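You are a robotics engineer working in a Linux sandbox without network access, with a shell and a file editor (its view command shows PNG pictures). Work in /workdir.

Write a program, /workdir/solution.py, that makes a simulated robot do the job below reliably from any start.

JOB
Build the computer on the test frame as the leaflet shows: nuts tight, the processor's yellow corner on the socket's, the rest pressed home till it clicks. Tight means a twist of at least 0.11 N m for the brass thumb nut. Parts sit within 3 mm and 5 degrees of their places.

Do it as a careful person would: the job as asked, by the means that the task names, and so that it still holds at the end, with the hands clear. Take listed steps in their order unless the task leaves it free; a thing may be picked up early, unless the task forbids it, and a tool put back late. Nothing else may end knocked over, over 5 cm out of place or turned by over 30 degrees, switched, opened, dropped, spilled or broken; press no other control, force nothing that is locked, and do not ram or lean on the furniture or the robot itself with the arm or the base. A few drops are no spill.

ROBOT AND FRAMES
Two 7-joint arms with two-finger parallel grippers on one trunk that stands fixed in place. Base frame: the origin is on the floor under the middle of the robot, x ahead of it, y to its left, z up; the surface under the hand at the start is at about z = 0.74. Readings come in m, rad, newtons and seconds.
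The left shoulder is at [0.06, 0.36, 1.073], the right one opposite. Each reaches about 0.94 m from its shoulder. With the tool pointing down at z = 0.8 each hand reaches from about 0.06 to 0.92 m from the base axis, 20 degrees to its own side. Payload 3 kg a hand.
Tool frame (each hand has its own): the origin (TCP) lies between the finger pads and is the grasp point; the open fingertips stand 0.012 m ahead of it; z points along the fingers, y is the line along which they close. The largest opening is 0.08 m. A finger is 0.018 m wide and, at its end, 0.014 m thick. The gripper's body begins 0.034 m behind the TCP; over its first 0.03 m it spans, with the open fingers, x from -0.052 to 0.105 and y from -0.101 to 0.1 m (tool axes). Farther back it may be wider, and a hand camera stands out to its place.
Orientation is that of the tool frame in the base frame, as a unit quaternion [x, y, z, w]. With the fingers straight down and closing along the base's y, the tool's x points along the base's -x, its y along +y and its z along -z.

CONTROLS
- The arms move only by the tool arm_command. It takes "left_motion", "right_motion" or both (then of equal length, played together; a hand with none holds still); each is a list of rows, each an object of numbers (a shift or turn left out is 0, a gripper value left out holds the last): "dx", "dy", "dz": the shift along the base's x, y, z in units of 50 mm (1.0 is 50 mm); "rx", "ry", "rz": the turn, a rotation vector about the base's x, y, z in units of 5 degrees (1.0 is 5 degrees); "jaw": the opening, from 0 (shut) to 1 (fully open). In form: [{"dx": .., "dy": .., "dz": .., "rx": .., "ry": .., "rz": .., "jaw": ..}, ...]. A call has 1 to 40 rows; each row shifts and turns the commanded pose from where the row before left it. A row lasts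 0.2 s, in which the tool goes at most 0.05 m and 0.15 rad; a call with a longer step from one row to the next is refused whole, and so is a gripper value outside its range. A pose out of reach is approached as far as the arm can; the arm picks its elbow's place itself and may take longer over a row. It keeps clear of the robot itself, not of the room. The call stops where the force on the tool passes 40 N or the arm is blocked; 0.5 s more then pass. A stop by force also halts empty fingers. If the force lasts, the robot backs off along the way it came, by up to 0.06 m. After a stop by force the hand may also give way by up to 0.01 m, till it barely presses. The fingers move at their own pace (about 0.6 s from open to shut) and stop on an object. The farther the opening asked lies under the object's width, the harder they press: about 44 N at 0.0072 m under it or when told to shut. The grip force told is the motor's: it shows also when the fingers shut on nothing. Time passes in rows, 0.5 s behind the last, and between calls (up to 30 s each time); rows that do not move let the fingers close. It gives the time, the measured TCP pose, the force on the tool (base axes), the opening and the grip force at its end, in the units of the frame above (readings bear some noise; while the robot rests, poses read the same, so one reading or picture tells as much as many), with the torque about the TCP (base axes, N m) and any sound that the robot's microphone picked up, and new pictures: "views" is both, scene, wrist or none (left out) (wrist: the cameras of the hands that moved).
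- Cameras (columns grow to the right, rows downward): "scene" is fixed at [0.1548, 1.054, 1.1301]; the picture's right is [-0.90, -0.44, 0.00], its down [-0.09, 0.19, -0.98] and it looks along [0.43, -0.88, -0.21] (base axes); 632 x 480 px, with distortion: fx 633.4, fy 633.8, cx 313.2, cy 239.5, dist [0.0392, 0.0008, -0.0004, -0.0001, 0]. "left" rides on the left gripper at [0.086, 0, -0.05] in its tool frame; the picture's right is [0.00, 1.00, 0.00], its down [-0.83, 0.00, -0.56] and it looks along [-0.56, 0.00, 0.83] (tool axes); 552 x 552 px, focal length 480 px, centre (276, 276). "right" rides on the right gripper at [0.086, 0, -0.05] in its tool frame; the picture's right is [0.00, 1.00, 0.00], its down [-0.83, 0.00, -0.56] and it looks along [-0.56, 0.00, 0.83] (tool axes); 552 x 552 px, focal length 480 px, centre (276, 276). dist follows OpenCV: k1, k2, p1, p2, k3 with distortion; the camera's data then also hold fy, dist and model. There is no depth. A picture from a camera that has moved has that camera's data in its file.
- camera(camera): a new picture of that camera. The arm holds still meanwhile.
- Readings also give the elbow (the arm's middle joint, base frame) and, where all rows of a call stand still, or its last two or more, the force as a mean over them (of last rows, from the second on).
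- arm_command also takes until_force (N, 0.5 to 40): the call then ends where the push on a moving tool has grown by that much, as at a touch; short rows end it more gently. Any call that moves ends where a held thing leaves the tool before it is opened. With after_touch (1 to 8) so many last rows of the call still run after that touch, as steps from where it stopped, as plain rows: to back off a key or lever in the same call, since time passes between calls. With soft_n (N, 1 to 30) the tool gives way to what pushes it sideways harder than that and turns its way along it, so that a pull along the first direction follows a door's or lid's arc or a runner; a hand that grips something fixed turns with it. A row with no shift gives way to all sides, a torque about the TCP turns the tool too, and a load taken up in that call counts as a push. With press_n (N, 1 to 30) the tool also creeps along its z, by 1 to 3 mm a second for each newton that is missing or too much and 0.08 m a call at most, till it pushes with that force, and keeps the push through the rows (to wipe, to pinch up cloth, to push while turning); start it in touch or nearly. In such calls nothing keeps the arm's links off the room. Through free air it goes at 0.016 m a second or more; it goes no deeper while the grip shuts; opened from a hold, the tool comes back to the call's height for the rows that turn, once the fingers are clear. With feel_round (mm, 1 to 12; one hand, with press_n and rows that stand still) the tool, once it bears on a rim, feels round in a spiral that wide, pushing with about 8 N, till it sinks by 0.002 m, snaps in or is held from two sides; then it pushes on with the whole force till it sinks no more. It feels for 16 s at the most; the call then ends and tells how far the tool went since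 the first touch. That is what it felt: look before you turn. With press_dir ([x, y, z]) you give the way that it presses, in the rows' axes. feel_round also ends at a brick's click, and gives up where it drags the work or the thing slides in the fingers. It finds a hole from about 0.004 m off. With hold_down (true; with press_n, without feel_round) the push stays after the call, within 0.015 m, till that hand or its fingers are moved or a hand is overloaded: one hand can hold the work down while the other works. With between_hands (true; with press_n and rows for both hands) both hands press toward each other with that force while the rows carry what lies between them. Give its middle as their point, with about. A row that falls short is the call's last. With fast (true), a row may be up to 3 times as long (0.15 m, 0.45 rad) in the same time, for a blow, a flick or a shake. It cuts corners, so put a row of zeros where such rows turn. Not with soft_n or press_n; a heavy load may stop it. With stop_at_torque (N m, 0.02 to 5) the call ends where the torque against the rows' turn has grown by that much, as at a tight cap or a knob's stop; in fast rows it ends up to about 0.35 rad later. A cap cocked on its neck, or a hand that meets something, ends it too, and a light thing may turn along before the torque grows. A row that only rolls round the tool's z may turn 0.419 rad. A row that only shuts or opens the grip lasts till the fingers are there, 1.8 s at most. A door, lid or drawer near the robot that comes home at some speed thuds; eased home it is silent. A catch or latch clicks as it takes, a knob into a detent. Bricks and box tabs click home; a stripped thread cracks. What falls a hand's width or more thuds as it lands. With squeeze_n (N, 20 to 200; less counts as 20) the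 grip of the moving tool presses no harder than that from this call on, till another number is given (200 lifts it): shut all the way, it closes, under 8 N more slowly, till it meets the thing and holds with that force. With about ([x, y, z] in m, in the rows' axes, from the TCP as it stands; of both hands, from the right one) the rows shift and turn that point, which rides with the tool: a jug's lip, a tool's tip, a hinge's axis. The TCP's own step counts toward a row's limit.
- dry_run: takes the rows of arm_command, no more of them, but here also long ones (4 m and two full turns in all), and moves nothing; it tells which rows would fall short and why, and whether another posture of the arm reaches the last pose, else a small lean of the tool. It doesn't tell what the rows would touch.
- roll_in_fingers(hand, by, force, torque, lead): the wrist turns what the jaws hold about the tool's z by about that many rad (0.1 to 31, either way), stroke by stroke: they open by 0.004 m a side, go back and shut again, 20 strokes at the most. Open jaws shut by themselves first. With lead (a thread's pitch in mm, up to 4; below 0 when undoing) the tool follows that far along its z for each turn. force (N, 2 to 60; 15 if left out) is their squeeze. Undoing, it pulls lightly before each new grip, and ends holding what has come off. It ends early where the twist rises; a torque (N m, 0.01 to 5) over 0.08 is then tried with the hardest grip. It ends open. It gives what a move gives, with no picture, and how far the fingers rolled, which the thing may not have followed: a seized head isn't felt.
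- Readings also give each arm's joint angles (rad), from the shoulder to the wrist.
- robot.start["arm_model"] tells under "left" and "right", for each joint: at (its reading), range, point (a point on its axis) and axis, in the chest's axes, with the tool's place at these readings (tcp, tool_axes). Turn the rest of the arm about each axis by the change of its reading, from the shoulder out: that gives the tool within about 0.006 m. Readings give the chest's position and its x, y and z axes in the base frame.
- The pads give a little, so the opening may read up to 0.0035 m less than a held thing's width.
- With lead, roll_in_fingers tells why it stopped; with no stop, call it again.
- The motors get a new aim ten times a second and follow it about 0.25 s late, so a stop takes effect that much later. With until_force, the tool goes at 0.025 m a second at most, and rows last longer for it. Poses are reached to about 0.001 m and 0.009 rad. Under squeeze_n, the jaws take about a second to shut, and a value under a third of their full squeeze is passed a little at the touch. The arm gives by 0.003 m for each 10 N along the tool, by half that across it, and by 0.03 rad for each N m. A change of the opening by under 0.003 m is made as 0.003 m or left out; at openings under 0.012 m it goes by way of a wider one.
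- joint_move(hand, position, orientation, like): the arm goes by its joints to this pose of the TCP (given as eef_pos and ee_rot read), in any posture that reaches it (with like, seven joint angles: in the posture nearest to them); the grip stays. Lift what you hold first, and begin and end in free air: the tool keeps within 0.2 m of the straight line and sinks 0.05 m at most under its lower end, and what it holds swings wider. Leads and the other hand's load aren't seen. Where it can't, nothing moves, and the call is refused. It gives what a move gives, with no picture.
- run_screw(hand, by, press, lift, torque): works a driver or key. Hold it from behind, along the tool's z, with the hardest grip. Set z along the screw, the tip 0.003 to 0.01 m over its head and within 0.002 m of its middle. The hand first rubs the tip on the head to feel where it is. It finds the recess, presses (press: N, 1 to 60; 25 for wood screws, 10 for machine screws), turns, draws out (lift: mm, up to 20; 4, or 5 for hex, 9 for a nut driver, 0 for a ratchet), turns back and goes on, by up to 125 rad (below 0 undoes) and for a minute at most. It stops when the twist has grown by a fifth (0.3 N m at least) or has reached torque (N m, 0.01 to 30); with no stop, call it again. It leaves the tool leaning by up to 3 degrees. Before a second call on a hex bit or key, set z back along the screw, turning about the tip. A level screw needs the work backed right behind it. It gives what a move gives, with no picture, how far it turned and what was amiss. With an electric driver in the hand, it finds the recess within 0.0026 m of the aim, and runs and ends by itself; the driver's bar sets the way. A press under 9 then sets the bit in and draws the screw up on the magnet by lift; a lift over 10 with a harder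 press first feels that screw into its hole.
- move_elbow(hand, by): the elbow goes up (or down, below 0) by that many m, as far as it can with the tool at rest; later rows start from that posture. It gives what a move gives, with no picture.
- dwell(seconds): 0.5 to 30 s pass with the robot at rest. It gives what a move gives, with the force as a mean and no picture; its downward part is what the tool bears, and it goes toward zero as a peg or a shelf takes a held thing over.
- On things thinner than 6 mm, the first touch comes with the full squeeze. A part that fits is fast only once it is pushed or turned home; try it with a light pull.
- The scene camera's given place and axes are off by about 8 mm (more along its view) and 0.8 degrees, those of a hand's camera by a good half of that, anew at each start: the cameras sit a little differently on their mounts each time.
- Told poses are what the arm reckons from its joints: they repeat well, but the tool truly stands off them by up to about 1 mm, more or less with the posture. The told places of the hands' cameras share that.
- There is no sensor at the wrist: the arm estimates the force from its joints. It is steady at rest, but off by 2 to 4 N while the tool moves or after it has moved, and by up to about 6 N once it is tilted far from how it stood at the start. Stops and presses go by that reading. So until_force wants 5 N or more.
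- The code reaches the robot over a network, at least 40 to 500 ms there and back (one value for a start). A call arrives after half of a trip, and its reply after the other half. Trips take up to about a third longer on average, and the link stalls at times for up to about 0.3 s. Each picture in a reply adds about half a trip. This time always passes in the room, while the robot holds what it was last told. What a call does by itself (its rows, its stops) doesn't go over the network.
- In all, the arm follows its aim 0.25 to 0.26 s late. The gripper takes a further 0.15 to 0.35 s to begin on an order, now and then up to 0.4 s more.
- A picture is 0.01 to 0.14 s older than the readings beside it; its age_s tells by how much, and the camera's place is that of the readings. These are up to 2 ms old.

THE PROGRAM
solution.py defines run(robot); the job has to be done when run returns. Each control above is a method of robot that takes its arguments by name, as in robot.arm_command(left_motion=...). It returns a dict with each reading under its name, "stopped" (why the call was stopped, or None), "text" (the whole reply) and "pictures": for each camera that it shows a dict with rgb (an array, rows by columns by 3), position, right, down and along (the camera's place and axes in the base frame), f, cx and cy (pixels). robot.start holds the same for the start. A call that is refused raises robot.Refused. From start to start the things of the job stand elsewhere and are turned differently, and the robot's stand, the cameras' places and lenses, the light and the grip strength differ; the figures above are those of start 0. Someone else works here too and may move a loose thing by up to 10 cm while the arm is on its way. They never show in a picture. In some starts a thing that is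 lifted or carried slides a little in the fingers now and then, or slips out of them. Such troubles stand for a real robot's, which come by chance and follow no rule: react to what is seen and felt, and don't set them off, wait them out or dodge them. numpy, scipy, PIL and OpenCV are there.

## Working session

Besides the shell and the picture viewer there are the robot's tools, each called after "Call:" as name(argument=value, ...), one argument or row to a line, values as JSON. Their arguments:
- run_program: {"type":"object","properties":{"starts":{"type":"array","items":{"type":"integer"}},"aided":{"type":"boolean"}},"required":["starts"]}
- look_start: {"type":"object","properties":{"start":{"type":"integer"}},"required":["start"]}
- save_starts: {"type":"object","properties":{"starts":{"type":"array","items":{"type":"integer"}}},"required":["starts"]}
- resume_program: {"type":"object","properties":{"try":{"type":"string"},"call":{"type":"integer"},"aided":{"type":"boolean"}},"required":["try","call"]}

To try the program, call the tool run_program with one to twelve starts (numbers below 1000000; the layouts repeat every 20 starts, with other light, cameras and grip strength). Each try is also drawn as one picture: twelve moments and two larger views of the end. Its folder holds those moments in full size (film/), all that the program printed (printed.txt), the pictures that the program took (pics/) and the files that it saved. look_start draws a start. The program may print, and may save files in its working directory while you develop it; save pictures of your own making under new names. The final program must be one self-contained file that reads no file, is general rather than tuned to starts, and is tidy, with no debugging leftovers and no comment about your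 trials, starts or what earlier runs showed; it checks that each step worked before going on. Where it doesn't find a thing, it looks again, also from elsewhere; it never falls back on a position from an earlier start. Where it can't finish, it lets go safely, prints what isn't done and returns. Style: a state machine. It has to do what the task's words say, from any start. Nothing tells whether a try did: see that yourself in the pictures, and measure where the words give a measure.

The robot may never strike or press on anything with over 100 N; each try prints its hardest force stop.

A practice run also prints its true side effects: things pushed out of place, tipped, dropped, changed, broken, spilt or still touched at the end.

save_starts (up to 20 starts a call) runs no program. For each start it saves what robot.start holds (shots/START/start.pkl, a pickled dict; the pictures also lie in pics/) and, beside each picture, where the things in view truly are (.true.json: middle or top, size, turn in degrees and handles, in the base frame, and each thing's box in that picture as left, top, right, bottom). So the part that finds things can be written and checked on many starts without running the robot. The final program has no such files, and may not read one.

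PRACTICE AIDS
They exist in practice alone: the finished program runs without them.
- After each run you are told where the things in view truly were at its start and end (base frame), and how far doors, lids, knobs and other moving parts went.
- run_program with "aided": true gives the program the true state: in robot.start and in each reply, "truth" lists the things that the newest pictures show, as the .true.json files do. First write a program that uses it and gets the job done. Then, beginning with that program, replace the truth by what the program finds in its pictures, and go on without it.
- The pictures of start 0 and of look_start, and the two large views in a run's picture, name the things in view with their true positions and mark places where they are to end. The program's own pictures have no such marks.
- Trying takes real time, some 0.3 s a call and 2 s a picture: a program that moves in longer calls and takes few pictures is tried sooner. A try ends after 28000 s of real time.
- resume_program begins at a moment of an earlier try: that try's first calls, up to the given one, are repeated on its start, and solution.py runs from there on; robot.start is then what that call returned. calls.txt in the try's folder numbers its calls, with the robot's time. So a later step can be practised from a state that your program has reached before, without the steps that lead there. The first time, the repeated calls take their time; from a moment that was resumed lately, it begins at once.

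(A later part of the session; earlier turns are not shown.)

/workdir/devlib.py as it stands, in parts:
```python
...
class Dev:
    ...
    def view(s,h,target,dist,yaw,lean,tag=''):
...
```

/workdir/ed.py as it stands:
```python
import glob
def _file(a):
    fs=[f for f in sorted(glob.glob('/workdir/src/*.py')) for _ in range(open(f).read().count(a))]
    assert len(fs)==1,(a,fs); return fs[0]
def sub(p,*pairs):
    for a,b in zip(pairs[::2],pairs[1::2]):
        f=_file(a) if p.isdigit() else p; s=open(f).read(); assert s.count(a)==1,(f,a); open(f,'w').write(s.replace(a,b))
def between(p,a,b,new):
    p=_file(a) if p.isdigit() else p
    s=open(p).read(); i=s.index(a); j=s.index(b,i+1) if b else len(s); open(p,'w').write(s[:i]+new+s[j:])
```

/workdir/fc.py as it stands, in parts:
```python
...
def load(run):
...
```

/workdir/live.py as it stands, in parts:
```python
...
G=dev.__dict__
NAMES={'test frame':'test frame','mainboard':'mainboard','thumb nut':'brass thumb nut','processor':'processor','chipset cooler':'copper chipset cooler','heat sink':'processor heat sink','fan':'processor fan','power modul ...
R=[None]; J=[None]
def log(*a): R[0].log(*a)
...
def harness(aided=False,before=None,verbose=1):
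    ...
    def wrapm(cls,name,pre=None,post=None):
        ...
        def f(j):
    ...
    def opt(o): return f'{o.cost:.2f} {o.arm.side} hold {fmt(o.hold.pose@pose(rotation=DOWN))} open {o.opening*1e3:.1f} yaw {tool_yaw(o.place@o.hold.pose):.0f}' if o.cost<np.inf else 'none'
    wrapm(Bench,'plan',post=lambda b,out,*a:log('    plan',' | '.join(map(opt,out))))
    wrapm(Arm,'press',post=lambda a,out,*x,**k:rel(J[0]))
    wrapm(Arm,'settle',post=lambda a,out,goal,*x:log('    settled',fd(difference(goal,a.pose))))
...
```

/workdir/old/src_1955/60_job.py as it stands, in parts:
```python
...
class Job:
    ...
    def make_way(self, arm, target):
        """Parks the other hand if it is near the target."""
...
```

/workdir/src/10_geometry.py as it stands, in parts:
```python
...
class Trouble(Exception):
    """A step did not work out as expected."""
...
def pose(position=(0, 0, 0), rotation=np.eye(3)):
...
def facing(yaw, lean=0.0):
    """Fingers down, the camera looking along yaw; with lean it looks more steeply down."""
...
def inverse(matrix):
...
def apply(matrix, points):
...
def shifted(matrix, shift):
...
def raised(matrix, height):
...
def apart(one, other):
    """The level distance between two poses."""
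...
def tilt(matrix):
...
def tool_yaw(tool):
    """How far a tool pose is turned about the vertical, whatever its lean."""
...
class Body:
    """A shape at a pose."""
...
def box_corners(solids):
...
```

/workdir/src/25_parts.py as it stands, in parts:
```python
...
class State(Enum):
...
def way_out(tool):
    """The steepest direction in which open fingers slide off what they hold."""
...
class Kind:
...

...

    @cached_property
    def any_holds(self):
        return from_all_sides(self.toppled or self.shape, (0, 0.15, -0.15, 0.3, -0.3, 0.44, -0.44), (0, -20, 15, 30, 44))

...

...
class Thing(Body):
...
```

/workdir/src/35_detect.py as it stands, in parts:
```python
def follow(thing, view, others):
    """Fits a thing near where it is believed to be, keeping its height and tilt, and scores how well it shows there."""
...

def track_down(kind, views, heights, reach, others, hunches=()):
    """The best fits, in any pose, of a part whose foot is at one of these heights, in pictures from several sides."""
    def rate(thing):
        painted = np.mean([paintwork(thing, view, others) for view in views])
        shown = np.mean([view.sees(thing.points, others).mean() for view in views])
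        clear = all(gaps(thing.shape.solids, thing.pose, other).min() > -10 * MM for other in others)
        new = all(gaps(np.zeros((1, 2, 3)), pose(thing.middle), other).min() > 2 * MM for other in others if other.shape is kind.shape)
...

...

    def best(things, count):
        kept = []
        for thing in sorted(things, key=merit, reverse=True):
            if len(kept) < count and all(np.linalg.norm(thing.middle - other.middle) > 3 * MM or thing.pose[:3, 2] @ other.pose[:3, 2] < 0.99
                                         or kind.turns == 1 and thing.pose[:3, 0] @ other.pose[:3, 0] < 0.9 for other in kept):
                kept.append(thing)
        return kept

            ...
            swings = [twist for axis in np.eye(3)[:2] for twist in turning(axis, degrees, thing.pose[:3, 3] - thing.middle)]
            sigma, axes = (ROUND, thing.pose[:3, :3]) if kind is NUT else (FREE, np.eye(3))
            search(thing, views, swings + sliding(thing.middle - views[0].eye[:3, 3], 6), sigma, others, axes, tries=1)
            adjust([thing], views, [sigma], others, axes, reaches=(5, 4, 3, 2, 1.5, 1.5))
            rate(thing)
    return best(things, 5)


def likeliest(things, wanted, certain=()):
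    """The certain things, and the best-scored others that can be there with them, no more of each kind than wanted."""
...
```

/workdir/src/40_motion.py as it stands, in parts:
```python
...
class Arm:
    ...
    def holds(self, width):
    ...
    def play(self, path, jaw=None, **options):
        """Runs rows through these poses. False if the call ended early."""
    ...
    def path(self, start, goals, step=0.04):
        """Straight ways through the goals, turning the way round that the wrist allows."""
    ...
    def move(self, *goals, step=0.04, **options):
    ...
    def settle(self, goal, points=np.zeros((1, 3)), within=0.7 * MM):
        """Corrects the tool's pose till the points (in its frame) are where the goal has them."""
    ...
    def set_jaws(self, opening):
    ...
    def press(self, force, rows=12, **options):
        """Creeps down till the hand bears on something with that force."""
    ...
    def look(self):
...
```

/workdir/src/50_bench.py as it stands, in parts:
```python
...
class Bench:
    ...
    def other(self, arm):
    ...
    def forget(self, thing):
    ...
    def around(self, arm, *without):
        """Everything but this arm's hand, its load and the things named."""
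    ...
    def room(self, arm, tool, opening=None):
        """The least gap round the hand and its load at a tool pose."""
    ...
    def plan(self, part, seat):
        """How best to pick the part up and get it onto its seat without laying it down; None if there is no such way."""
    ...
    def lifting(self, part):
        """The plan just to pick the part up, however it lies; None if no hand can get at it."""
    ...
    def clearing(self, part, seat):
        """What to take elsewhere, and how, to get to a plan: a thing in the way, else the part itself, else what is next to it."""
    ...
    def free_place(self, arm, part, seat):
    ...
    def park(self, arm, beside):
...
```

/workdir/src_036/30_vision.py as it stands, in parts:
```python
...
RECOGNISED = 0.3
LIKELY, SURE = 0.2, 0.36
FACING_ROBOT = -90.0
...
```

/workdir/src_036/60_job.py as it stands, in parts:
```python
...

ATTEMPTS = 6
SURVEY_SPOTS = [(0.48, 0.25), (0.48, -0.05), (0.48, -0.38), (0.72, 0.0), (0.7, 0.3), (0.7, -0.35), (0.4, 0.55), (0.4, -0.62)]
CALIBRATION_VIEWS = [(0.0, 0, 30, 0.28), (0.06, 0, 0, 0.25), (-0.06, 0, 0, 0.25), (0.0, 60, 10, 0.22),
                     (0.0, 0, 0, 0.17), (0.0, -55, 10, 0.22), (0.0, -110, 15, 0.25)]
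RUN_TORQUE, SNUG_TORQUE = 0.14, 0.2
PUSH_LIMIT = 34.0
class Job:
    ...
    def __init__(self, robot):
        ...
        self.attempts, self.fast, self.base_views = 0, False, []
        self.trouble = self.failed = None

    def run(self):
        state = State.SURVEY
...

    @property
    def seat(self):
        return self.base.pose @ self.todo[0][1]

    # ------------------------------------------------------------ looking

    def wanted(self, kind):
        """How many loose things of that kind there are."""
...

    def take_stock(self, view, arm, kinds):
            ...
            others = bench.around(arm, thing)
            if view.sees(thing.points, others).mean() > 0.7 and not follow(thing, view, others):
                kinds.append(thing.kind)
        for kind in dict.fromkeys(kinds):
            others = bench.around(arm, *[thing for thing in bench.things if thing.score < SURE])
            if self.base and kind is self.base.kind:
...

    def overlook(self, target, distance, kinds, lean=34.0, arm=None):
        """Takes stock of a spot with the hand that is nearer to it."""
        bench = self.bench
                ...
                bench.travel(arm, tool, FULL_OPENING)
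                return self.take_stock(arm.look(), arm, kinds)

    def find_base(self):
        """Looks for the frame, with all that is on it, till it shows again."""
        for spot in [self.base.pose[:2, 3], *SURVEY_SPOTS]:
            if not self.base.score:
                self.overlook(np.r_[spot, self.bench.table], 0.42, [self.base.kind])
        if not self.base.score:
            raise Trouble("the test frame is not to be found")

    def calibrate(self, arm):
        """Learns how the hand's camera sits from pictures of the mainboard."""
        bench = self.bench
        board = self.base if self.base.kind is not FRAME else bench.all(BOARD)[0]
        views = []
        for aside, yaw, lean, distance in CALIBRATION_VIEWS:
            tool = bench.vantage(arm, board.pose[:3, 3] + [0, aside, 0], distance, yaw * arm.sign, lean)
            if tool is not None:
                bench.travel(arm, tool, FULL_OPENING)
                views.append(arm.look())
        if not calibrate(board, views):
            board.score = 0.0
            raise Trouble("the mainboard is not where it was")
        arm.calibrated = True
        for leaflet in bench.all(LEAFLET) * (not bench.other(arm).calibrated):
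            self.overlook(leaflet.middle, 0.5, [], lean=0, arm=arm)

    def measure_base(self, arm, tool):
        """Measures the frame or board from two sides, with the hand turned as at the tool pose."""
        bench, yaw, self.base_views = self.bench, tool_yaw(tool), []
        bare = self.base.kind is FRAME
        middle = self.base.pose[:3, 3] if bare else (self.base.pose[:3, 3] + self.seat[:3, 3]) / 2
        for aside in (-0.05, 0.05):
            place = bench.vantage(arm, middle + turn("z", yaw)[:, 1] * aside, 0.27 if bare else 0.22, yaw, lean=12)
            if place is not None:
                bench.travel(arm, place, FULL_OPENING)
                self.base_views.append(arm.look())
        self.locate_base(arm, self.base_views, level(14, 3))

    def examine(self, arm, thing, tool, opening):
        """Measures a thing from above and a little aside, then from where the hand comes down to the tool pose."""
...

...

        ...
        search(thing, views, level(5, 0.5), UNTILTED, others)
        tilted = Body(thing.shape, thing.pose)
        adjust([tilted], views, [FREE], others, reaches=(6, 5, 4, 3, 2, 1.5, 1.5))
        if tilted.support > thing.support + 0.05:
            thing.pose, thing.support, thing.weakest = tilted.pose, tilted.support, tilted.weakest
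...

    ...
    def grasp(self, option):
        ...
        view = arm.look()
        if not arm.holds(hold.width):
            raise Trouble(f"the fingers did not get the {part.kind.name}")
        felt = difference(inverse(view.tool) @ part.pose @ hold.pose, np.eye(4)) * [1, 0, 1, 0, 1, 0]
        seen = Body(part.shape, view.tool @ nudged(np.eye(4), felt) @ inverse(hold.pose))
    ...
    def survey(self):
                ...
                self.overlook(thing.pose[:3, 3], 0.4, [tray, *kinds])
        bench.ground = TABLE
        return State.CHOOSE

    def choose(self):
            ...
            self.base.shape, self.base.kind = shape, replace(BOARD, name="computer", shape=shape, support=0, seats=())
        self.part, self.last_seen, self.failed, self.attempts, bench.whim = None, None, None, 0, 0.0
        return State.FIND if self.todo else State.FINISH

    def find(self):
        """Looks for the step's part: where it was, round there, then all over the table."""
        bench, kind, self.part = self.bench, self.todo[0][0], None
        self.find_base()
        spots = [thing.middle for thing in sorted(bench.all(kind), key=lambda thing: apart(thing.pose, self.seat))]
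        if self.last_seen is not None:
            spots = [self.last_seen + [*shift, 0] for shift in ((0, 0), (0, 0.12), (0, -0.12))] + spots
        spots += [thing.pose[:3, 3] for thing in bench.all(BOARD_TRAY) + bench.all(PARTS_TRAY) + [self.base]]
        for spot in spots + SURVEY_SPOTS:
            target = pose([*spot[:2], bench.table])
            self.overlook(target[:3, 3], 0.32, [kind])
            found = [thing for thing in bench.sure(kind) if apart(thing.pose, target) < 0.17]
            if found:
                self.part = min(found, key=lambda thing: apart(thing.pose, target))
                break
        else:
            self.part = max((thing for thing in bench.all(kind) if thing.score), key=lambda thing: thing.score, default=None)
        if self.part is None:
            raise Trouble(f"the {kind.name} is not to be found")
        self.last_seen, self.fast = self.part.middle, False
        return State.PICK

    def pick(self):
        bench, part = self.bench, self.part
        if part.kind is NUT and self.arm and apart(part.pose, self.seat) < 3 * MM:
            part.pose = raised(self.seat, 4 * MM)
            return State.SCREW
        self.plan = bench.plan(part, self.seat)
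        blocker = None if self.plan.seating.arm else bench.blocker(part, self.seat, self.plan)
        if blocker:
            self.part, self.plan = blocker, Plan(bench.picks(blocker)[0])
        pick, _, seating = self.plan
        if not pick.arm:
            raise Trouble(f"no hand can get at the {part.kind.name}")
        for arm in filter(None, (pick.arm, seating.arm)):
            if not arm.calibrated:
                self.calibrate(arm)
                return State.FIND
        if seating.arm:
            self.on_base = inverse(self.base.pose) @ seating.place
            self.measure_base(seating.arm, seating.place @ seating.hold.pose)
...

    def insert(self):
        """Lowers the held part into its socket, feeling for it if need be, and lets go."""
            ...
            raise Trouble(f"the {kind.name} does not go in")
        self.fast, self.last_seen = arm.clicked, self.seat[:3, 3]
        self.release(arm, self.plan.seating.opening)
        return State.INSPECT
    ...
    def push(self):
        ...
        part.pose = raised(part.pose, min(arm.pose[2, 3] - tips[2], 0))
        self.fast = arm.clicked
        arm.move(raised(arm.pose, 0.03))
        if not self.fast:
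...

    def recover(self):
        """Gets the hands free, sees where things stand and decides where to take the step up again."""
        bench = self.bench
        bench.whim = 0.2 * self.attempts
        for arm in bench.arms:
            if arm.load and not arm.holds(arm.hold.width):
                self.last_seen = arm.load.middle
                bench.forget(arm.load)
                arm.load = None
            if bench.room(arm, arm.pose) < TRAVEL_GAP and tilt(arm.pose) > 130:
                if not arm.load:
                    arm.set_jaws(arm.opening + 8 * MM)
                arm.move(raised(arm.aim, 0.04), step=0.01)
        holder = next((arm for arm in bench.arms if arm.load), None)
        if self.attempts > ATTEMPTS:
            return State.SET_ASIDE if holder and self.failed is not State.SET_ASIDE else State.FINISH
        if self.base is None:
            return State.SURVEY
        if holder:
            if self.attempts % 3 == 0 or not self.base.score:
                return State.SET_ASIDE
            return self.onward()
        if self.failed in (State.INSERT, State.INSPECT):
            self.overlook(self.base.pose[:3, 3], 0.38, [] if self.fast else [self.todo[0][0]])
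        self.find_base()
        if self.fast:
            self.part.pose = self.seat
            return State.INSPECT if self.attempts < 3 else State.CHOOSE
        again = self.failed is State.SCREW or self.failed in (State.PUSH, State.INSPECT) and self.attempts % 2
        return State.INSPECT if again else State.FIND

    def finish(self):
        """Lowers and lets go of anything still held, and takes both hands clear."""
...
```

```bash
cd /workdir; cat > e.py <<'EOF'
from ed import *
sub('60','ATTEMPTS = 6\n','ATTEMPTS = 10\n',
'''RUN_TORQUE, SNUG_TORQUE''','''RING = [(0, 0.16, 0), (0, -0.16, 0), (-0.14, 0, 0), (0.14, 0, 0)]
RUN_TORQUE, SNUG_TORQUE''',
'''        self.trouble = self.failed = None
''','''        self.trouble = self.failed = None
        self.upset = set()
''',
'''            if view.sees(thing.points, others).mean() > 0.7 and not follow(thing, view, others):
                kinds.append(thing.kind)
''','''            if view.sees(thing.points, others).mean() > 0.7 and not follow(thing, view, others):
                kinds.append(thing.kind)
                self.upset.add(thing.kind)
''',
'''        """Takes stock of a spot with the hand that is nearer to it."""''','''        """Takes stock of a spot with the hand that is nearer to it, and tells which that was."""''',
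'''                return self.take_stock(arm.look(), arm, kinds)

''','''                self.take_stock(arm.look(), arm, kinds)
                return arm
        return None

    def look_round(self, arm, target, distance):
        """Pictures of a spot from three sides."""
        views = []
        for yaw, lean in ((0, 28), (20, 8), (-20, 8)):
            tool = self.bench.vantage(arm, target, distance, yaw, lean)
            if tool is not None:
                self.bench.travel(arm, tool, FULL_OPENING)
                views.append(arm.look())
        return views

    def seek(self, kind, spot):
        """The part if it is near that spot: at a glance while nothing has upset its kind, else by a hunt."""
        bench = self.bench
        arm = self.overlook(spot, 0.32, [kind])
        near = sorted((thing for thing in bench.all(kind) if apart(thing.pose, pose(spot)) < 0.17), key=lambda thing: apart(thing.pose, pose(spot)))
        sure = [thing for thing in near if thing.score >= SURE]
        if sure and (kind is BOARD or kind not in self.upset):
            return sure[0]
        if arm is None or kind is BOARD and not arm.calibrated:
            return None
        if not arm.calibrated:
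            self.calibrate(arm)
        return self.hunt(arm, kind, spot, near)

    def hunt(self, arm, kind, spot, hunches):
        """Looks round a spot for a part that may lie anyhow and on anything, then closely at the likeliest finds."""
        bench, far = self.bench, self.look_round(arm, spot, 0.3)
        built_in = [Thing(kind, self.base.pose @ seat) for seat in kind.seats[:-self.wanted(kind)]]
        others = bench.around(arm, *hunches) + built_in
        finds = track_down(kind, far, bench.table + np.array([3, 27, 60]) * MM, 0.15, others, hunches) if far else []
        finds.sort(key=lambda find: 0.5 * apart(find.pose, pose(spot)) - find.score)
        for _ in range(3):
            if not finds or finds[0].score < LIKELY:
                break
            find = finds[0]
            alike = [other for other in finds if np.linalg.norm(other.middle - find.middle) < 0.03]
            finds = [other for other in finds if other not in alike]
            bench.things.append(find)
            views = self.look_round(arm, find.middle, 0.13 + 1.2 * find.radius)
            bench.forget(find)
            foot = apply(find.pose, box_corners(find.shape.solids))[..., 2].min()
            part = track_down(kind, views + far, [foot + 3 * MM], 0.03 + 1.5 * find.radius, others, alike)[0]
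            if part.score >= FOUND:
                part.score = max(part.score, SURE)
                bench.things = likeliest(bench.things, self.wanted, [part] + [thing for thing in bench.things if thing.kind is not kind])
                return part
        return None

''',
'''        tilted = Body(thing.shape, thing.pose)
        adjust([tilted], views, [FREE], others, reaches=(6, 5, 4, 3, 2, 1.5, 1.5))
''','''        tilted = Body(thing.shape, thing.pose)
        adjust([tilted], views, [thing.kind.freedom], others, thing.pose[:3, :3], reaches=(6, 5, 4, 3, 2, 1.5, 1.5))
''',
'''        if not arm.holds(hold.width):
            raise Trouble(f"the fingers did not get the {part.kind.name}")
''','''        if not hold.square:
            hold = hold._replace(width=max(arm.opening, 2 * MM) + MM)
        if not arm.holds(hold.width):
            raise Trouble(f"the fingers did not get the {part.kind.name}")
''',
'''        bench.ground = TABLE
''','''        bench.ground, self.upset = TABLE, set()
''',
'''        self.part, self.last_seen, self.failed, self.attempts, bench.whim = None, None, None, 0, 0.0
''','''        self.part = self.last_seen = self.origin = self.failed = None
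        self.attempts, bench.whim = 0, 0.0
''')
between('60','    def find(self):','    def insert(self):','''    def find(self):
        """Looks for the step's part: where it was, round there, then all over the table."""
        bench, kind = self.bench, self.todo[0][0]
        if self.part and self.part.kind is kind:
            self.last_seen = self.part.middle
        self.part, self.fast = None, False
        spots = [thing.middle for thing in sorted(bench.all(kind), key=lambda thing: apart(thing.pose, self.seat))]
        if self.last_seen is not None:
            spots = [self.last_seen, *spots, *self.last_seen + np.array(RING)]
        spots += [thing.pose[:3, 3] for thing in bench.all(BOARD_TRAY) + bench.all(PARTS_TRAY) + [self.base]]
        self.part = next(filter(None, (self.seek(kind, np.r_[spot[:2], bench.table + 0.01]) for spot in spots + SURVEY_SPOTS)), None)
        if self.part is None:
            self.attempts += ATTEMPTS // 2
            raise Trouble(f"the {kind.name} is not to be found")
        if kind is not BOARD or self.origin is None or apart(self.part.pose, self.base.pose) > 0.19:
            self.find_base()
        return State.PICK

    def pick(self):
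        """Plans the part's way onto its seat and picks it up, or first what is in that way."""
        bench, part = self.bench, self.part
        if self.origin is not None and apart(part.pose, self.seat) < 3 * MM and tilt(part.pose) < 12:
            if part.kind is NUT:
                part.pose = raised(self.seat, 4 * MM)
                return State.SCREW
            if self.failed is State.INSERT:
                return State.INSPECT
        self.plan = bench.plan(part, self.seat) if self.base.score else bench.lifting(part)
        if self.plan is None:
            self.part, self.plan = bench.clearing(part, self.seat)
        pick, _, seating = self.plan
        for arm in filter(None, (pick.arm, seating.arm)):
            if not arm.calibrated:
                self.calibrate(arm)
                return State.FIND
        if seating.arm:
            self.on_base = inverse(self.base.pose) @ seating.place
            self.measure_base(seating.arm, seating.place @ seating.hold.pose)
        bench.make_way(pick.arm, self.seat[:3, 3])
        self.grasp(pick)
        if self.origin is None and self.part is part:
            self.origin = part.pose
        pick.arm.move(raised(pick.arm.aim, 0.02), step=0.005)
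        return self.onward()

    def hand_over(self):
        """Shows a part that has toppled about upright to the other hand, which takes it from above."""
        bench, giver = self.bench, self.arm
        goal = self.plan.meeting.place @ inverse(giver.grip)
        bench.travel(giver, pose(goal[:3, 3], facing(tool_yaw(goal))))
        bench.travel(giver, goal)
        self.watch_load(giver)
        self.part.shape = self.part.kind.shape
        self.grasp(self.plan.meeting)
        self.release(giver, giver.hold.width + 10 * MM, -giver.pose[:3, 2])
        giver.move(shifted(giver.aim, -0.2 * giver.pose[:3, 2] * [1, 1, 0]))
        bench.park(giver, self.seat[:3, 3])
        return State.INSERT

    def set_aside(self):
        """Lays the held part down: where it came from, or else where the hands can get at it better."""
        bench, arm, part, option = self.bench, self.arm, self.part, NO_OPTION
        if self.origin is not None and (self.plan.seating.arm or part.kind is BOARD):
            option = bench.option(arm, arm.hold, self.origin, part)
        if option.cost == np.inf:
            option = bench.free_place(arm, part, self.seat if part.kind is self.todo[0][0] else None)
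        if option.cost == np.inf:
            raise Trouble(f"there is no place to lay the {part.kind.name} down")
        goal = raised(option.place @ inverse(arm.grip), 0.015)
        bench.travel(arm, goal)
        arm.move(goal, step=0.005, until_force=7)
        arm.settle(goal)
        arm.press(5)
        self.release(arm, option.opening)
        self.upset.add(part.kind)
        self.attempts += 1
        return State.FIND if self.attempts <= ATTEMPTS else State.FINISH

''')
sub('60','''        self.fast, self.last_seen = arm.clicked, self.seat[:3, 3]
''','''        self.fast = arm.clicked
''')
between('60','    def recover(self):','    def finish(self):','''    def recover(self):
        """Gets the hands free, sees where things stand and decides where to take the step up again."""
        bench = self.bench
        bench.whim = min(0.2 * self.attempts, 1)
        if self.part:
            self.upset.add(self.part.kind)
        for arm in bench.arms:
            if arm.load and not arm.holds(arm.hold.width):
                bench.forget(arm.load)
                arm.load = None
            if bench.room(arm, arm.pose) < TRAVEL_GAP and tilt(arm.pose) > 130:
                if not arm.load:
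                    arm.set_jaws(arm.opening + 8 * MM)
                arm.move(shifted(arm.aim, 0.04 * way_out(arm.aim)), step=0.01)
        holder = next((arm for arm in bench.arms if arm.load), None)
        if self.attempts > ATTEMPTS:
            return State.SET_ASIDE if holder and self.failed is not State.SET_ASIDE else State.FINISH
        if self.base is None:
            return State.SURVEY
        if holder:
            return State.SET_ASIDE if self.attempts % 3 == 0 or not self.base.score else self.onward()
        again = self.failed is State.SCREW or self.failed in (State.PUSH, State.INSPECT) and self.attempts % 2
        if not self.fast and not again:
            return State.FIND
        self.overlook(self.base.pose[:3, 3], 0.38, [])
        self.find_base()
        if self.fast:
            self.part.pose = self.seat
        return State.CHOOSE if self.fast and self.attempts >= 3 else State.INSPECT

''')
sub('30','LIKELY, SURE = 0.2, 0.36','LIKELY, FOUND, SURE = 0.2, 0.29, 0.36')
sub('25','''    @cached_property
    def any_holds(self):''','''    @property
    def freedom(self):
        """How it can move in a fit, along its own axes."""
        return ROUND if self is NUT else FREE

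    @cached_property
    def any_holds(self):''')
sub('35','''            sigma, axes = (ROUND, thing.pose[:3, :3]) if kind is NUT else (FREE, np.eye(3))
            search(thing, views, swings + sliding(thing.middle - views[0].eye[:3, 3], 6), sigma, others, axes, tries=1)
            adjust([thing], views, [sigma], others, axes, reaches=(5, 4, 3, 2, 1.5, 1.5))
''','''            search(thing, views, swings + sliding(thing.middle - views[0].eye[:3, 3], 6), kind.freedom, others, thing.pose[:3, :3], tries=1)
            adjust([thing], views, [kind.freedom], others, thing.pose[:3, :3], reaches=(5, 4, 3, 2, 1.5, 1.5))
''')
EOF
python3 e.py; sed -n '/def recover/,$p' src/60_job.py | head -5; cat > t.py <<'EOF'
from fd import *
D=pickle.load(open('drops.pkl','rb')); K={k.name:k for k in PARTS+FURNITURE}
# false positives: seek a kind in views that hold another one
for i,kn in eval(sys.argv[1]):
    d=D[i]; kind=[k for k in PARTS if kn in k.name][-1]; c=np.array(d['truth']['centre']); others=[]
    for n,p,s in d['things']:
        t=Thing(K.get(n,BOARD),p)
        if t.kind is not kind: t.shape=copy(t.shape); t.shape.solids=s
        others+=[t]
    far,near=([View(s,s['tool'],d['mount'],s['width']) for s in d[w]] for w in('far','near'))
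    t0=time.time(); h=track_down(kind,far,[.743,.767,.8],.15,others)
    ts=track_down(kind,near+far,[.765],.03+Body(kind.shape,np.eye(4)).radius*1.5,others,[])
    say=lambda ts:' '.join(f'[{tilt(x.pose):.0f} {np.round(x.middle*1e3)} {x.score:.2f}]' for x in ts[:3])
    print(i,d['name'],np.round(c*1e3),'seek',kn,'far',say(h),'near',say(ts),f'{time.time()-t0:.0f}s',flush=True)
EOF
export OMP_NUM_THREADS=1; (timeout 570 python3 t.py "[(4,'nut'),(7,'nut'),(13,'nut'),(16,'nut'),(25,'nut'),(35,'nut'),(8,'cooler'),(2,'fan'),(19,'sink')]" > a.txt 2>&1 &  timeout 570 python3 t.py "[(0,'proc'),(9,'power'),(20,'memory'),(30,'card'),(31,'cooler')]" > b.txt 2>&1; wait); cat a.txt b.txt
```

```text
    def recover(self):
        """Gets the hands free, sees where things stand and decides where to take the step up again."""
        bench = self.bench
        bench.whim = min(0.2 * self.attempts, 1)
        if self.part:
4 processor [ 635. -135.  742.] seek nut far [94 [ 705. -210.  769.] 0.45] [95 [ 702. -210.  775.] 0.42] [70 [ 703. -217.  770.] 0.42] near [89 [ 597. -170.  754.] 0.16] [88 [ 609. -171.  751.] 0.15] [88 [ 612. -171.  751.] 0.15] 22s
7 fan [689. -84. 783.] seek nut far [81 [653. -24. 798.] 0.39] [79 [655. -16. 796.] 0.39] [86 [656. -20. 794.] 0.30] near [120 [688. -68. 773.] 0.30] [80 [674. -81. 785.] 0.25] [56 [697. -70. 783.] 0.22] 18s
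13 chipset cooler [ 506. -264.  752.] seek nut far [93 [ 503. -271.  760.] 0.41] [86 [ 503. -270.  759.] 0.40] [90 [ 506. -257.  754.] 0.39] near [86 [ 504. -270.  759.] 0.36] [84 [ 503. -266.  759.] 0.36] [83 [ 503. -261.  759.] 0.34] 27s
16 power module [ 487. -194.  751.] seek nut far [108 [ 509. -254.  761.] 0.34] [102 [ 500. -259.  758.] 0.35] [141 [ 502. -259.  759.] 0.29] near [29 [ 496. -245.  763.] 0.23] [21 [ 502. -250.  752.] 0.21] [83 [ 506. -219.  745.] 0.21] 19s
25 fan [ 572. -196.  756.] seek nut far [106 [ 560. -208.  757.] 0.29] [113 [ 572. -214.  758.] 0.27] [28 [ 559. -205.  747.] 0.28] near [113 [ 561. -206.  755.] 0.23] [65 [ 562. -183.  759.] 0.23] [55 [ 560. -207.  758.] 0.22] 22s
35 chipset cooler [ 369. -200.  781.] seek nut far [90 [ 373. -201.  771.] 0.47] [85 [ 372. -194.  772.] 0.43] [90 [ 370. -194.  775.] 0.40] near [92 [ 365. -206.  779.] 0.33] [86 [ 365. -202.  789.] 0.31] [84 [ 365. -198.  789.] 0.31] 23s
8 thumb nut [431.  19. 760.] seek cooler far [91 [437.   2. 810.] 0.29] [1 [ 497. -102.  771.] 0.23] [1 [ 487. -105.  771.] 0.23] near [30 [424.  17. 766.] 0.12] [25 [429.  20. 757.] 0.10] [98 [436.  20. 768.] 0.08] 78s
2 thumb nut [629.  74. 774.] seek fan far [34 [682.  32. 818.] 0.00] [3 [691.  30. 793.] 0.00] [16 [651.  26. 768.] 0.00] near [92 [681.  87. 772.] 0.12] [89 [676.  87. 787.] 0.11] [89 [675.  87. 772.] 0.09] 52s
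19 thumb nut [572. 332. 751.] seek sink far [110 [626. 155. 831.] 0.20] [60 [463.  75. 832.] 0.20] [59 [628. 109. 810.] 0.16] near [123 [556. 314. 777.] 0.24] [123 [556. 341. 779.] 0.23] [123 [553. 329. 782.] 0.23] 54s
0 thumb nut [683. 145. 752.] seek proc far [85 [718. 102. 748.] 0.23] [79 [724.  99. 728.] 0.23] [53 [835. 117. 751.] 0.22] near [151 [725. 114. 743.] 0.24] [127 [694. 115. 747.] 0.14] [121 [728. 116. 748.] 0.14] 168s
9 thumb nut [561. 119. 751.] seek power far [95 [550. 113. 767.] 0.14] [91 [541. 123. 795.] 0.08] [60 [561. 226. 796.] 0.08] near [104 [560. 113. 774.] 0.05] [88 [585. 109. 755.] 0.03] 59s
20 thumb nut [535. 128. 748.] seek memory far [60 [594. 140. 872.] 0.04] [60 [612. 141. 861.] 0.04] [90 [623. 138. 847.] 0.04] near [179 [466. 162. 740.] 0.08] [88 [541. 175. 808.] 0.06] [96 [547. 173. 810.] 0.05] 134s
30 thumb nut [380. -42. 748.] seek card far [153 [ 318. -131.  839.] 0.07] [94 [348. -35. 841.] 0.04] [149 [ 335. -163.  859.] 0.04] near [74 [460. -44. 761.] 0.07] [58 [319. -60. 788.] 0.03] [90 [425. -76. 817.] 0.03] 153s
31 thumb nut [455. -26. 748.] seek cooler far [130 [ 378. -143.  780.] 0.28] [139 [ 385. -125.  780.] 0.26] [95 [ 404. -132.  799.] 0.22] near [90 [457. -32. 771.] 0.04] [91 [457. -31. 777.] 0.04] [73 [454. -35. 776.] 0.03] 51s
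```

```bash
cd /workdir; cat > e.py <<'EOF'
from ed import *
sub('35','other).min() > -10 * MM for other in others)','other).min() > -0.6 * thing.radius for other in others)',
'''def track_down(kind, views, heights, reach, others, hunches=()):
    """The best fits, in any pose, of a part whose foot is at one of these heights, in pictures from several sides."""
''','''def track_down(kind, views, heights, reach, others, hunches, places=1):
    """The best fits, in any pose and at so many places, of a part whose foot is at one of these heights, in pictures from several sides."""
''',
'''            if len(kept) < count and all(np.linalg.norm(thing.middle - other.middle) > 3 * MM or thing.pose[:3, 2] @ other.pose[:3, 2] < 0.99
                                         or kind.turns == 1 and thing.pose[:3, 0] @ other.pose[:3, 0] < 0.9 for other in kept):
                kept.append(thing)
''','''            rivals = [other for other in kept if np.linalg.norm(thing.middle - other.middle) < 0.03]
            if len(kept) < count and len(rivals) < count / places and not any(same(thing, other) for other in rivals):
                kept.append(thing)
''','''    def best(things, count):''','''    def same(thing, other):
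        x, _, z = np.diag(thing.pose[:3, :3].T @ other.pose[:3, :3])
        return np.linalg.norm(thing.middle - other.middle) < 3 * MM and z > 0.99 and (kind.turns > 1 or x > 0.9)

    def best(things, count):''','    return best(things, 5)','    return best(things, 6)')
sub('60','0.15, others, hunches) if far','0.15, others, hunches, 3) if far')
sub('live.py','''    wrapm(Bench,'plan',post=lambda b,out,*a:log('    plan',' | '.join(map(opt,out))))
''','''    wrapm(Job,'onward',post=lambda j,out:log('    plan',j.part.kind.name,' | '.join(map(opt,j.plan))))
    td=G['track_down']
    def track_down(kind,views,*a,**k):
        t=time.time(); f=td(kind,views,*a,**k); log('    track',len(views),' '.join(f'[{np.round(b.middle*1e3)} t{tilt(b.pose):.0f} {b.score:.2f}]' for b in f),f'{time.time()-t:.0f}s',[(x['centre'],x['tilt']) for x in R[0].truth or [] if x['name']==NAMES[kind.name]]); return f
    G['track_down']=track_down
''')
EOF
python3 e.py; cat > stub_drop2.py <<'EOF'
import sys,os,re; sys.path.insert(0,'/workdir')
import live
from live import *
start=int(re.search(r'start(\d+)',os.getcwd())[1]); rng=np.random.default_rng(start)
# steps: (kind, how) ; how: None plain, 'd' drop on the way, 'f' flip
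SETS={60:[(BOARD,'d'),(NUT,'d'),(NUT,'f'),(PROCESSOR,'f')],
      61:[(BOARD,None),(NUT,'f'),(COOLER,'f'),(MEMORY,'d')],
      62:[(BOARD,None),(PROCESSOR,'d'),(SINK,'f'),(FAN,'f')],
      73:[(BOARD,None),(POWER,None),(MEMORY,'d'),(CARD,'d')]}
STEPS=list(SETS[start]); HOW=[None]
ins,choose,hunt,fin=Job.insert,Job.choose,Job.hunt,Job.finish
def chooser(j):
    st=choose(j)
    if not STEPS: j.todo=[]; return State.FINISH
    kind,HOW[0]=STEPS.pop(0)
    while j.todo[0][0] is not kind: j.todo.pop(0)
    return st
def finisher(j):
    if j.todo and STEPS and j.todo[0][0] is not BOARD and not any(a.load for a in j.bench.arms):
        log('!! GAVE UP',j.todo.pop(0)[0].name); j.part=None; return State.CHOOSE
    return fin(j)
def drop(j):
    how,HOW[0]=HOW[0],None
    if not how: return ins(j)
    b,arm,part=j.bench,j.arm,j.part; kind=part.kind
    goal=raised(j.base.pose@j.on_base@inverse(arm.grip),(kind.rim+45)*MM)
    if how=='f':
        T=pose([rng.uniform(.5,.6),j.base.pose[1,3]+arm.sign*rng.uniform(.18,.3),.74+.15],facing(90*arm.sign))
        b.travel(arm,T); T=pose(T[:3,3],facing(90*arm.sign,104)); arm.move(T); arm.move(raised(T,-.02))
        arm.load=None; arm.set_jaws(.08); arm.move(raised(T,.05)); arm.move(pose(T[:3,3]+UP*.05,facing(90*arm.sign)))
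    else:
        s=rng.uniform(.5,1); T=shifted(goal,(arm.pose[:3,3]-goal[:3,3])*[1,1,0]*(1-s)); b.travel(arm,T)
        arm.load=None; arm.play(arm.path(arm.aim,[shifted(arm.aim,np.r_[rng.normal(size=2)*.02,.0])],.004),jaw=.08)
    b.forget(part); raise Trouble('TEST DROP')
Job.insert=drop; Job.choose=chooser; Job.finish=finisher
for f,n in((drop,'insert'),(chooser,'choose'),(finisher,'finish')): f.__name__=n
run=live.harness(aided=False)
EOF
cp stub_drop2.py solution.py; OMP_NUM_THREADS=1 timeout 300 python3 - <<'EOF'
import sys; sys.argv=['x','[1,32]']
exec(open('/workdir/ttd.py').read().replace('.15,others)','.15,others,[],3)'))
EOF
```

```text
1 mb nut 90 ok  far [92 1mm 0.39 0.39 130] near [91 1mm 0.32 0.32 224] [65 2mm 0.29 0.29 212] [88 4mm 0.26 0.26 187] 7+9s
32 mb nut 90 ok  far [68 181mm 0.40 0.40 122] near [92 1mm 0.41 0.41 307] [122 1mm 0.31 0.31 237] [77 4mm 0.32 0.32 211] 7+10s
```

Call:
run_program(
  starts=[60,61,62,73],
  aided=true,
)

```text
start 60: the program ran to its end; ended at 2503 s after 767 calls; force stops 0; side effects: none; picture: runs/036_start60/film.png
truly, at the start (base frame, m): test frame middle [0.691, -0.006, 0.758], turned -180.0 degrees; mainboard middle [0.622, 0.233, 0.77], turned -88.0 degrees; processor middle [0.548, -0.305, 0.755], turned -92.0 degrees; brass thumb nut middle [0.749, 0.327, 0.752], turned -88.0 degrees; brass thumb nut middle [0.751, 0.272, 0.752], turned -88.0 degrees; brass thumb nut middle [0.753, 0.217, 0.752], turned -88.0 degrees; brass thumb nut middle [0.755, 0.162, 0.752], turned -88.0 degrees; processor heat sink middle [0.546, -0.38, 0.762], turned -92.0 degrees; processor fan middle [0.636, -0.383, 0.751], turned -92.0 degrees; copper chipset cooler middle [0.717, -0.216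, 0.752], turned -92.0 degrees; yellow power module middle [0.634, -0.308, 0.761], turned -92.0 degrees; red memory module middle [0.587, -0.201, 0.761], turned -92.0 degrees; red memory module middle [0.586, -0.241, 0.761], turned -92.0 degrees; purple graphics card middle [0.74, -0.347, 0.78], turned -92.0 degrees; beige component tray middle [0.639, -0.298, 0.749], turned -92.0 degrees; black mainboard tray middle [0.651, 0.254, 0.746], turned -88.0 degrees
truly, at the end (base frame, m): test frame middle [0.69, -0.005, 0.758], turned -179.0 degrees; mainboard middle [0.69, -0.006, 0.781], turned -89.0 degrees; processor middle [0.628, 0.221, 0.746], turned 13.0 degrees; brass thumb nut middle [0.75, 0.326, 0.752], turned -88.0 degrees; brass thumb nut middle [0.767, 0.072, 0.774], turned -116.0 degrees; brass thumb nut middle [0.613, 0.071, 0.774], turned -96.0 degrees; brass thumb nut middle [0.567, 0.091, 0.747], turned -105.0 degrees; processor heat sink middle [0.546, -0.38, 0.762], turned -92.0 degrees; processor fan middle [0.636, -0.383, 0.751], turned -92.0 degrees; copper chipset cooler middle [0.717, -0.216, 0.752], turned -92.0 degrees; yellow power module middle [0.634, -0.308, 0.761], turned -92.0 degrees; red memory module middle [0.587, -0.201, 0.761], turned -92.0 degrees; red memory module middle [0.586, -0.241, 0.761], turned -92.0 degrees; purple graphics card middle [0.74, -0.347, 0.78], turned -92.0 degrees; beige component tray middle [0.639, -0.298, 0.749], turned -92.0 degrees; black mainboard tray middle [0.653, 0.252, 0.746], turned -88.0 degrees
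Not done: processor, chipset cooler, heat sink, fan, power module, memory module, memory module, graphics card. Last trouble: the fingers met something on their way to the processor.

start 61: the program ran to its end; ended at 2310 s after 732 calls; force stops 0; side effects: none; picture: runs/036_start61/film.png
truly, at the start (base frame, m): test frame middle [0.445, -0.163, 0.758], turned -89.0 degrees; mainboard middle [0.379, 0.086, 0.77], turned -130.0 degrees; processor middle [0.341, -0.494, 0.755], turned -86.0 degrees; brass thumb nut middle [0.539, 0.197, 0.752], turned -89.0 degrees; brass thumb nut middle [0.539, 0.142, 0.752], turned -89.0 degrees; brass thumb nut middle [0.54, 0.087, 0.752], turned -89.0 degrees; brass thumb nut middle [0.54, 0.032, 0.752], turned -89.0 degrees; processor heat sink middle [0.348, -0.569, 0.762], turned -86.0 degrees; processor fan middle [0.438, -0.562, 0.751], turned -86.0 degrees; copper chipset cooler middle [0.499, -0.386, 0.752], turned -86.0 degrees; yellow power module middle [0.473, -0.456, 0.75], turned 136.0 degrees; red memory module middle [0.369, -0.386, 0.761], turned -86.0 degrees; red memory module middle [0.372, -0.426, 0.761], turned -86.0 degrees; purple graphics card middle [0.537, -0.514, 0.78], turned -86.0 degrees; beige component tray middle [0.431, -0.477, 0.749], turned -86.0 degrees; black mainboard tray middle [0.439, 0.125, 0.746], turned -89.0 degrees
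truly, at the end (base frame, m): test frame middle [0.445, -0.162, 0.758], turned -89.0 degrees; mainboard middle [0.446, -0.163, 0.781], turned -89.0 degrees; processor middle [0.341, -0.494, 0.755], turned -86.0 degrees; brass thumb nut middle [0.567, 0.198, 0.752], turned -101.0 degrees; brass thumb nut middle [0.54, 0.142, 0.752], turned -92.0 degrees; brass thumb nut middle [0.54, 0.087, 0.752], turned -89.0 degrees; brass thumb nut middle [0.367, -0.087, 0.774], turned -65.0 degrees; processor heat sink middle [0.348, -0.569, 0.762], turned -86.0 degrees; processor fan middle [0.438, -0.562, 0.751], turned -86.0 degrees; copper chipset cooler middle [0.409, -0.143, 0.775], turned 91.0 degrees; yellow power module middle [0.473, -0.456, 0.75], turned 138.0 degrees; red memory module middle [0.431, -0.265, 0.755], turned 91.0 degrees; red memory module middle [0.429, 0.13, 0.747], turned 0.0 degrees; purple graphics card middle [0.537, -0.514, 0.78], turned -86.0 degrees; black mainboard tray middle [0.439, 0.126, 0.746], turned -89.0 degrees; beige component tray middle [0.431, -0.477, 0.749], turned -86.0 degrees
Not done: memory module, memory module, graphics card. Last trouble: the memory module is not where it was.

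start 62: the program ran to its end; ended at 2714 s after 794 calls; force stops 2, the hardest at 40 N; side effects: none; picture: runs/036_start62/film.png
truly, at the start (base frame, m): test frame middle [0.588, 0.04, 0.758], turned -161.0 degrees; mainboard middle [0.554, 0.315, 0.77], turned -93.0 degrees; processor middle [0.501, -0.275, 0.755], turned -97.0 degrees; brass thumb nut middle [0.689, 0.398, 0.752], turned -93.0 degrees; brass thumb nut middle [0.686, 0.343, 0.752], turned -93.0 degrees; brass thumb nut middle [0.682, 0.288, 0.752], turned -93.0 degrees; brass thumb nut middle [0.679, 0.233, 0.752], turned -93.0 degrees; processor heat sink middle [0.492, -0.35, 0.762], turned -97.0 degrees; processor fan middle [0.581, -0.361, 0.751], turned -97.0 degrees; copper chipset cooler middle [0.677, -0.202, 0.752], turned -97.0 degrees; yellow power module middle [0.613, -0.264, 0.75], turned 72.0 degrees; red memory module middle [0.55, -0.176, 0.761], turned -97.0 degrees; red memory module middle [0.545, -0.215, 0.761], turned -97.0 degrees; purple graphics card middle [0.689, -0.335, 0.78], turned -97.0 degrees; beige component tray middle [0.592, -0.277, 0.749], turned -97.0 degrees; black mainboard tray middle [0.585, 0.334, 0.746], turned -93.0 degrees
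truly, at the end (base frame, m): test frame middle [0.588, 0.04, 0.758], turned -161.0 degrees; mainboard middle [0.587, 0.04, 0.781], turned -71.0 degrees; brass thumb nut middle [0.689, 0.398, 0.752], turned -93.0 degrees; brass thumb nut middle [0.686, 0.343, 0.752], turned -93.0 degrees; brass thumb nut middle [0.682, 0.288, 0.752], turned -93.0 degrees; brass thumb nut middle [0.679, 0.233, 0.752], turned -93.0 degrees; processor heat sink middle [0.602, 0.066, 0.792], turned -161.0 degrees; processor fan middle [0.602, 0.066, 0.812], turned -161.0 degrees; copper chipset cooler middle [0.677, -0.202, 0.752], turned -97.0 degrees; yellow power module middle [0.613, -0.264, 0.75], turned 69.0 degrees; red memory module middle [0.55, -0.175, 0.761], turned -97.0 degrees; red memory module middle [0.545, -0.215, 0.761], turned -97.0 degrees; purple graphics card middle [0.689, -0.335, 0.78], turned -97.0 degrees; black mainboard tray middle [0.585, 0.334, 0.746], turned -93.0 degrees; beige component tray middle [0.592, -0.277, 0.749], turned -97.0 degrees
The computer is built.

start 73: the program ran to its end; ended at 1073 s after 344 calls; force stops 5, the hardest at 40 N; side effects: none; picture: runs/036_start73/film.png
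truly, at the start (base frame, m): test frame middle [0.394, -0.174, 0.758], turned -92.0 degrees; mainboard middle [0.364, 0.092, 0.77], turned -92.0 degrees; processor middle [0.303, -0.465, 0.755], turned -91.0 degrees; brass thumb nut middle [0.496, 0.178, 0.752], turned -92.0 degrees; brass thumb nut middle [0.495, 0.123, 0.752], turned -92.0 degrees; brass thumb nut middle [0.493, 0.068, 0.752], turned -92.0 degrees; brass thumb nut middle [0.491, 0.013, 0.752], turned -92.0 degrees; processor heat sink middle [0.303, -0.54, 0.762], turned -91.0 degrees; processor fan middle [0.393, -0.541, 0.751], turned -91.0 degrees; copper chipset cooler middle [0.471, -0.372, 0.752], turned -91.0 degrees; yellow power module middle [0.404, -0.441, 0.75], turned 88.0 degrees; red memory module middle [0.341, -0.361, 0.761], turned -91.0 degrees; red memory module middle [0.34, -0.401, 0.761], turned -91.0 degrees; purple graphics card middle [0.497, -0.503, 0.78], turned -91.0 degrees; computer leaflet middle [0.699, -0.173, 0.873], turned -92.0 degrees; beige component tray middle [0.394, -0.456, 0.749], turned -91.0 degrees
truly, at the end (base frame, m): test frame middle [0.394, -0.174, 0.758], turned -92.0 degrees; mainboard middle [0.394, -0.173, 0.781], turned -91.0 degrees; yellow power module middle [0.344, -0.25, 0.788], turned 91.0 degrees; red memory module middle [0.341, -0.361, 0.761], turned -91.0 degrees; beige component tray middle [0.395, -0.456, 0.749], turned -91.0 degrees
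Not done: power module, memory module, memory module, graphics card. Last trouble: the left hand was stopped on its way.
```

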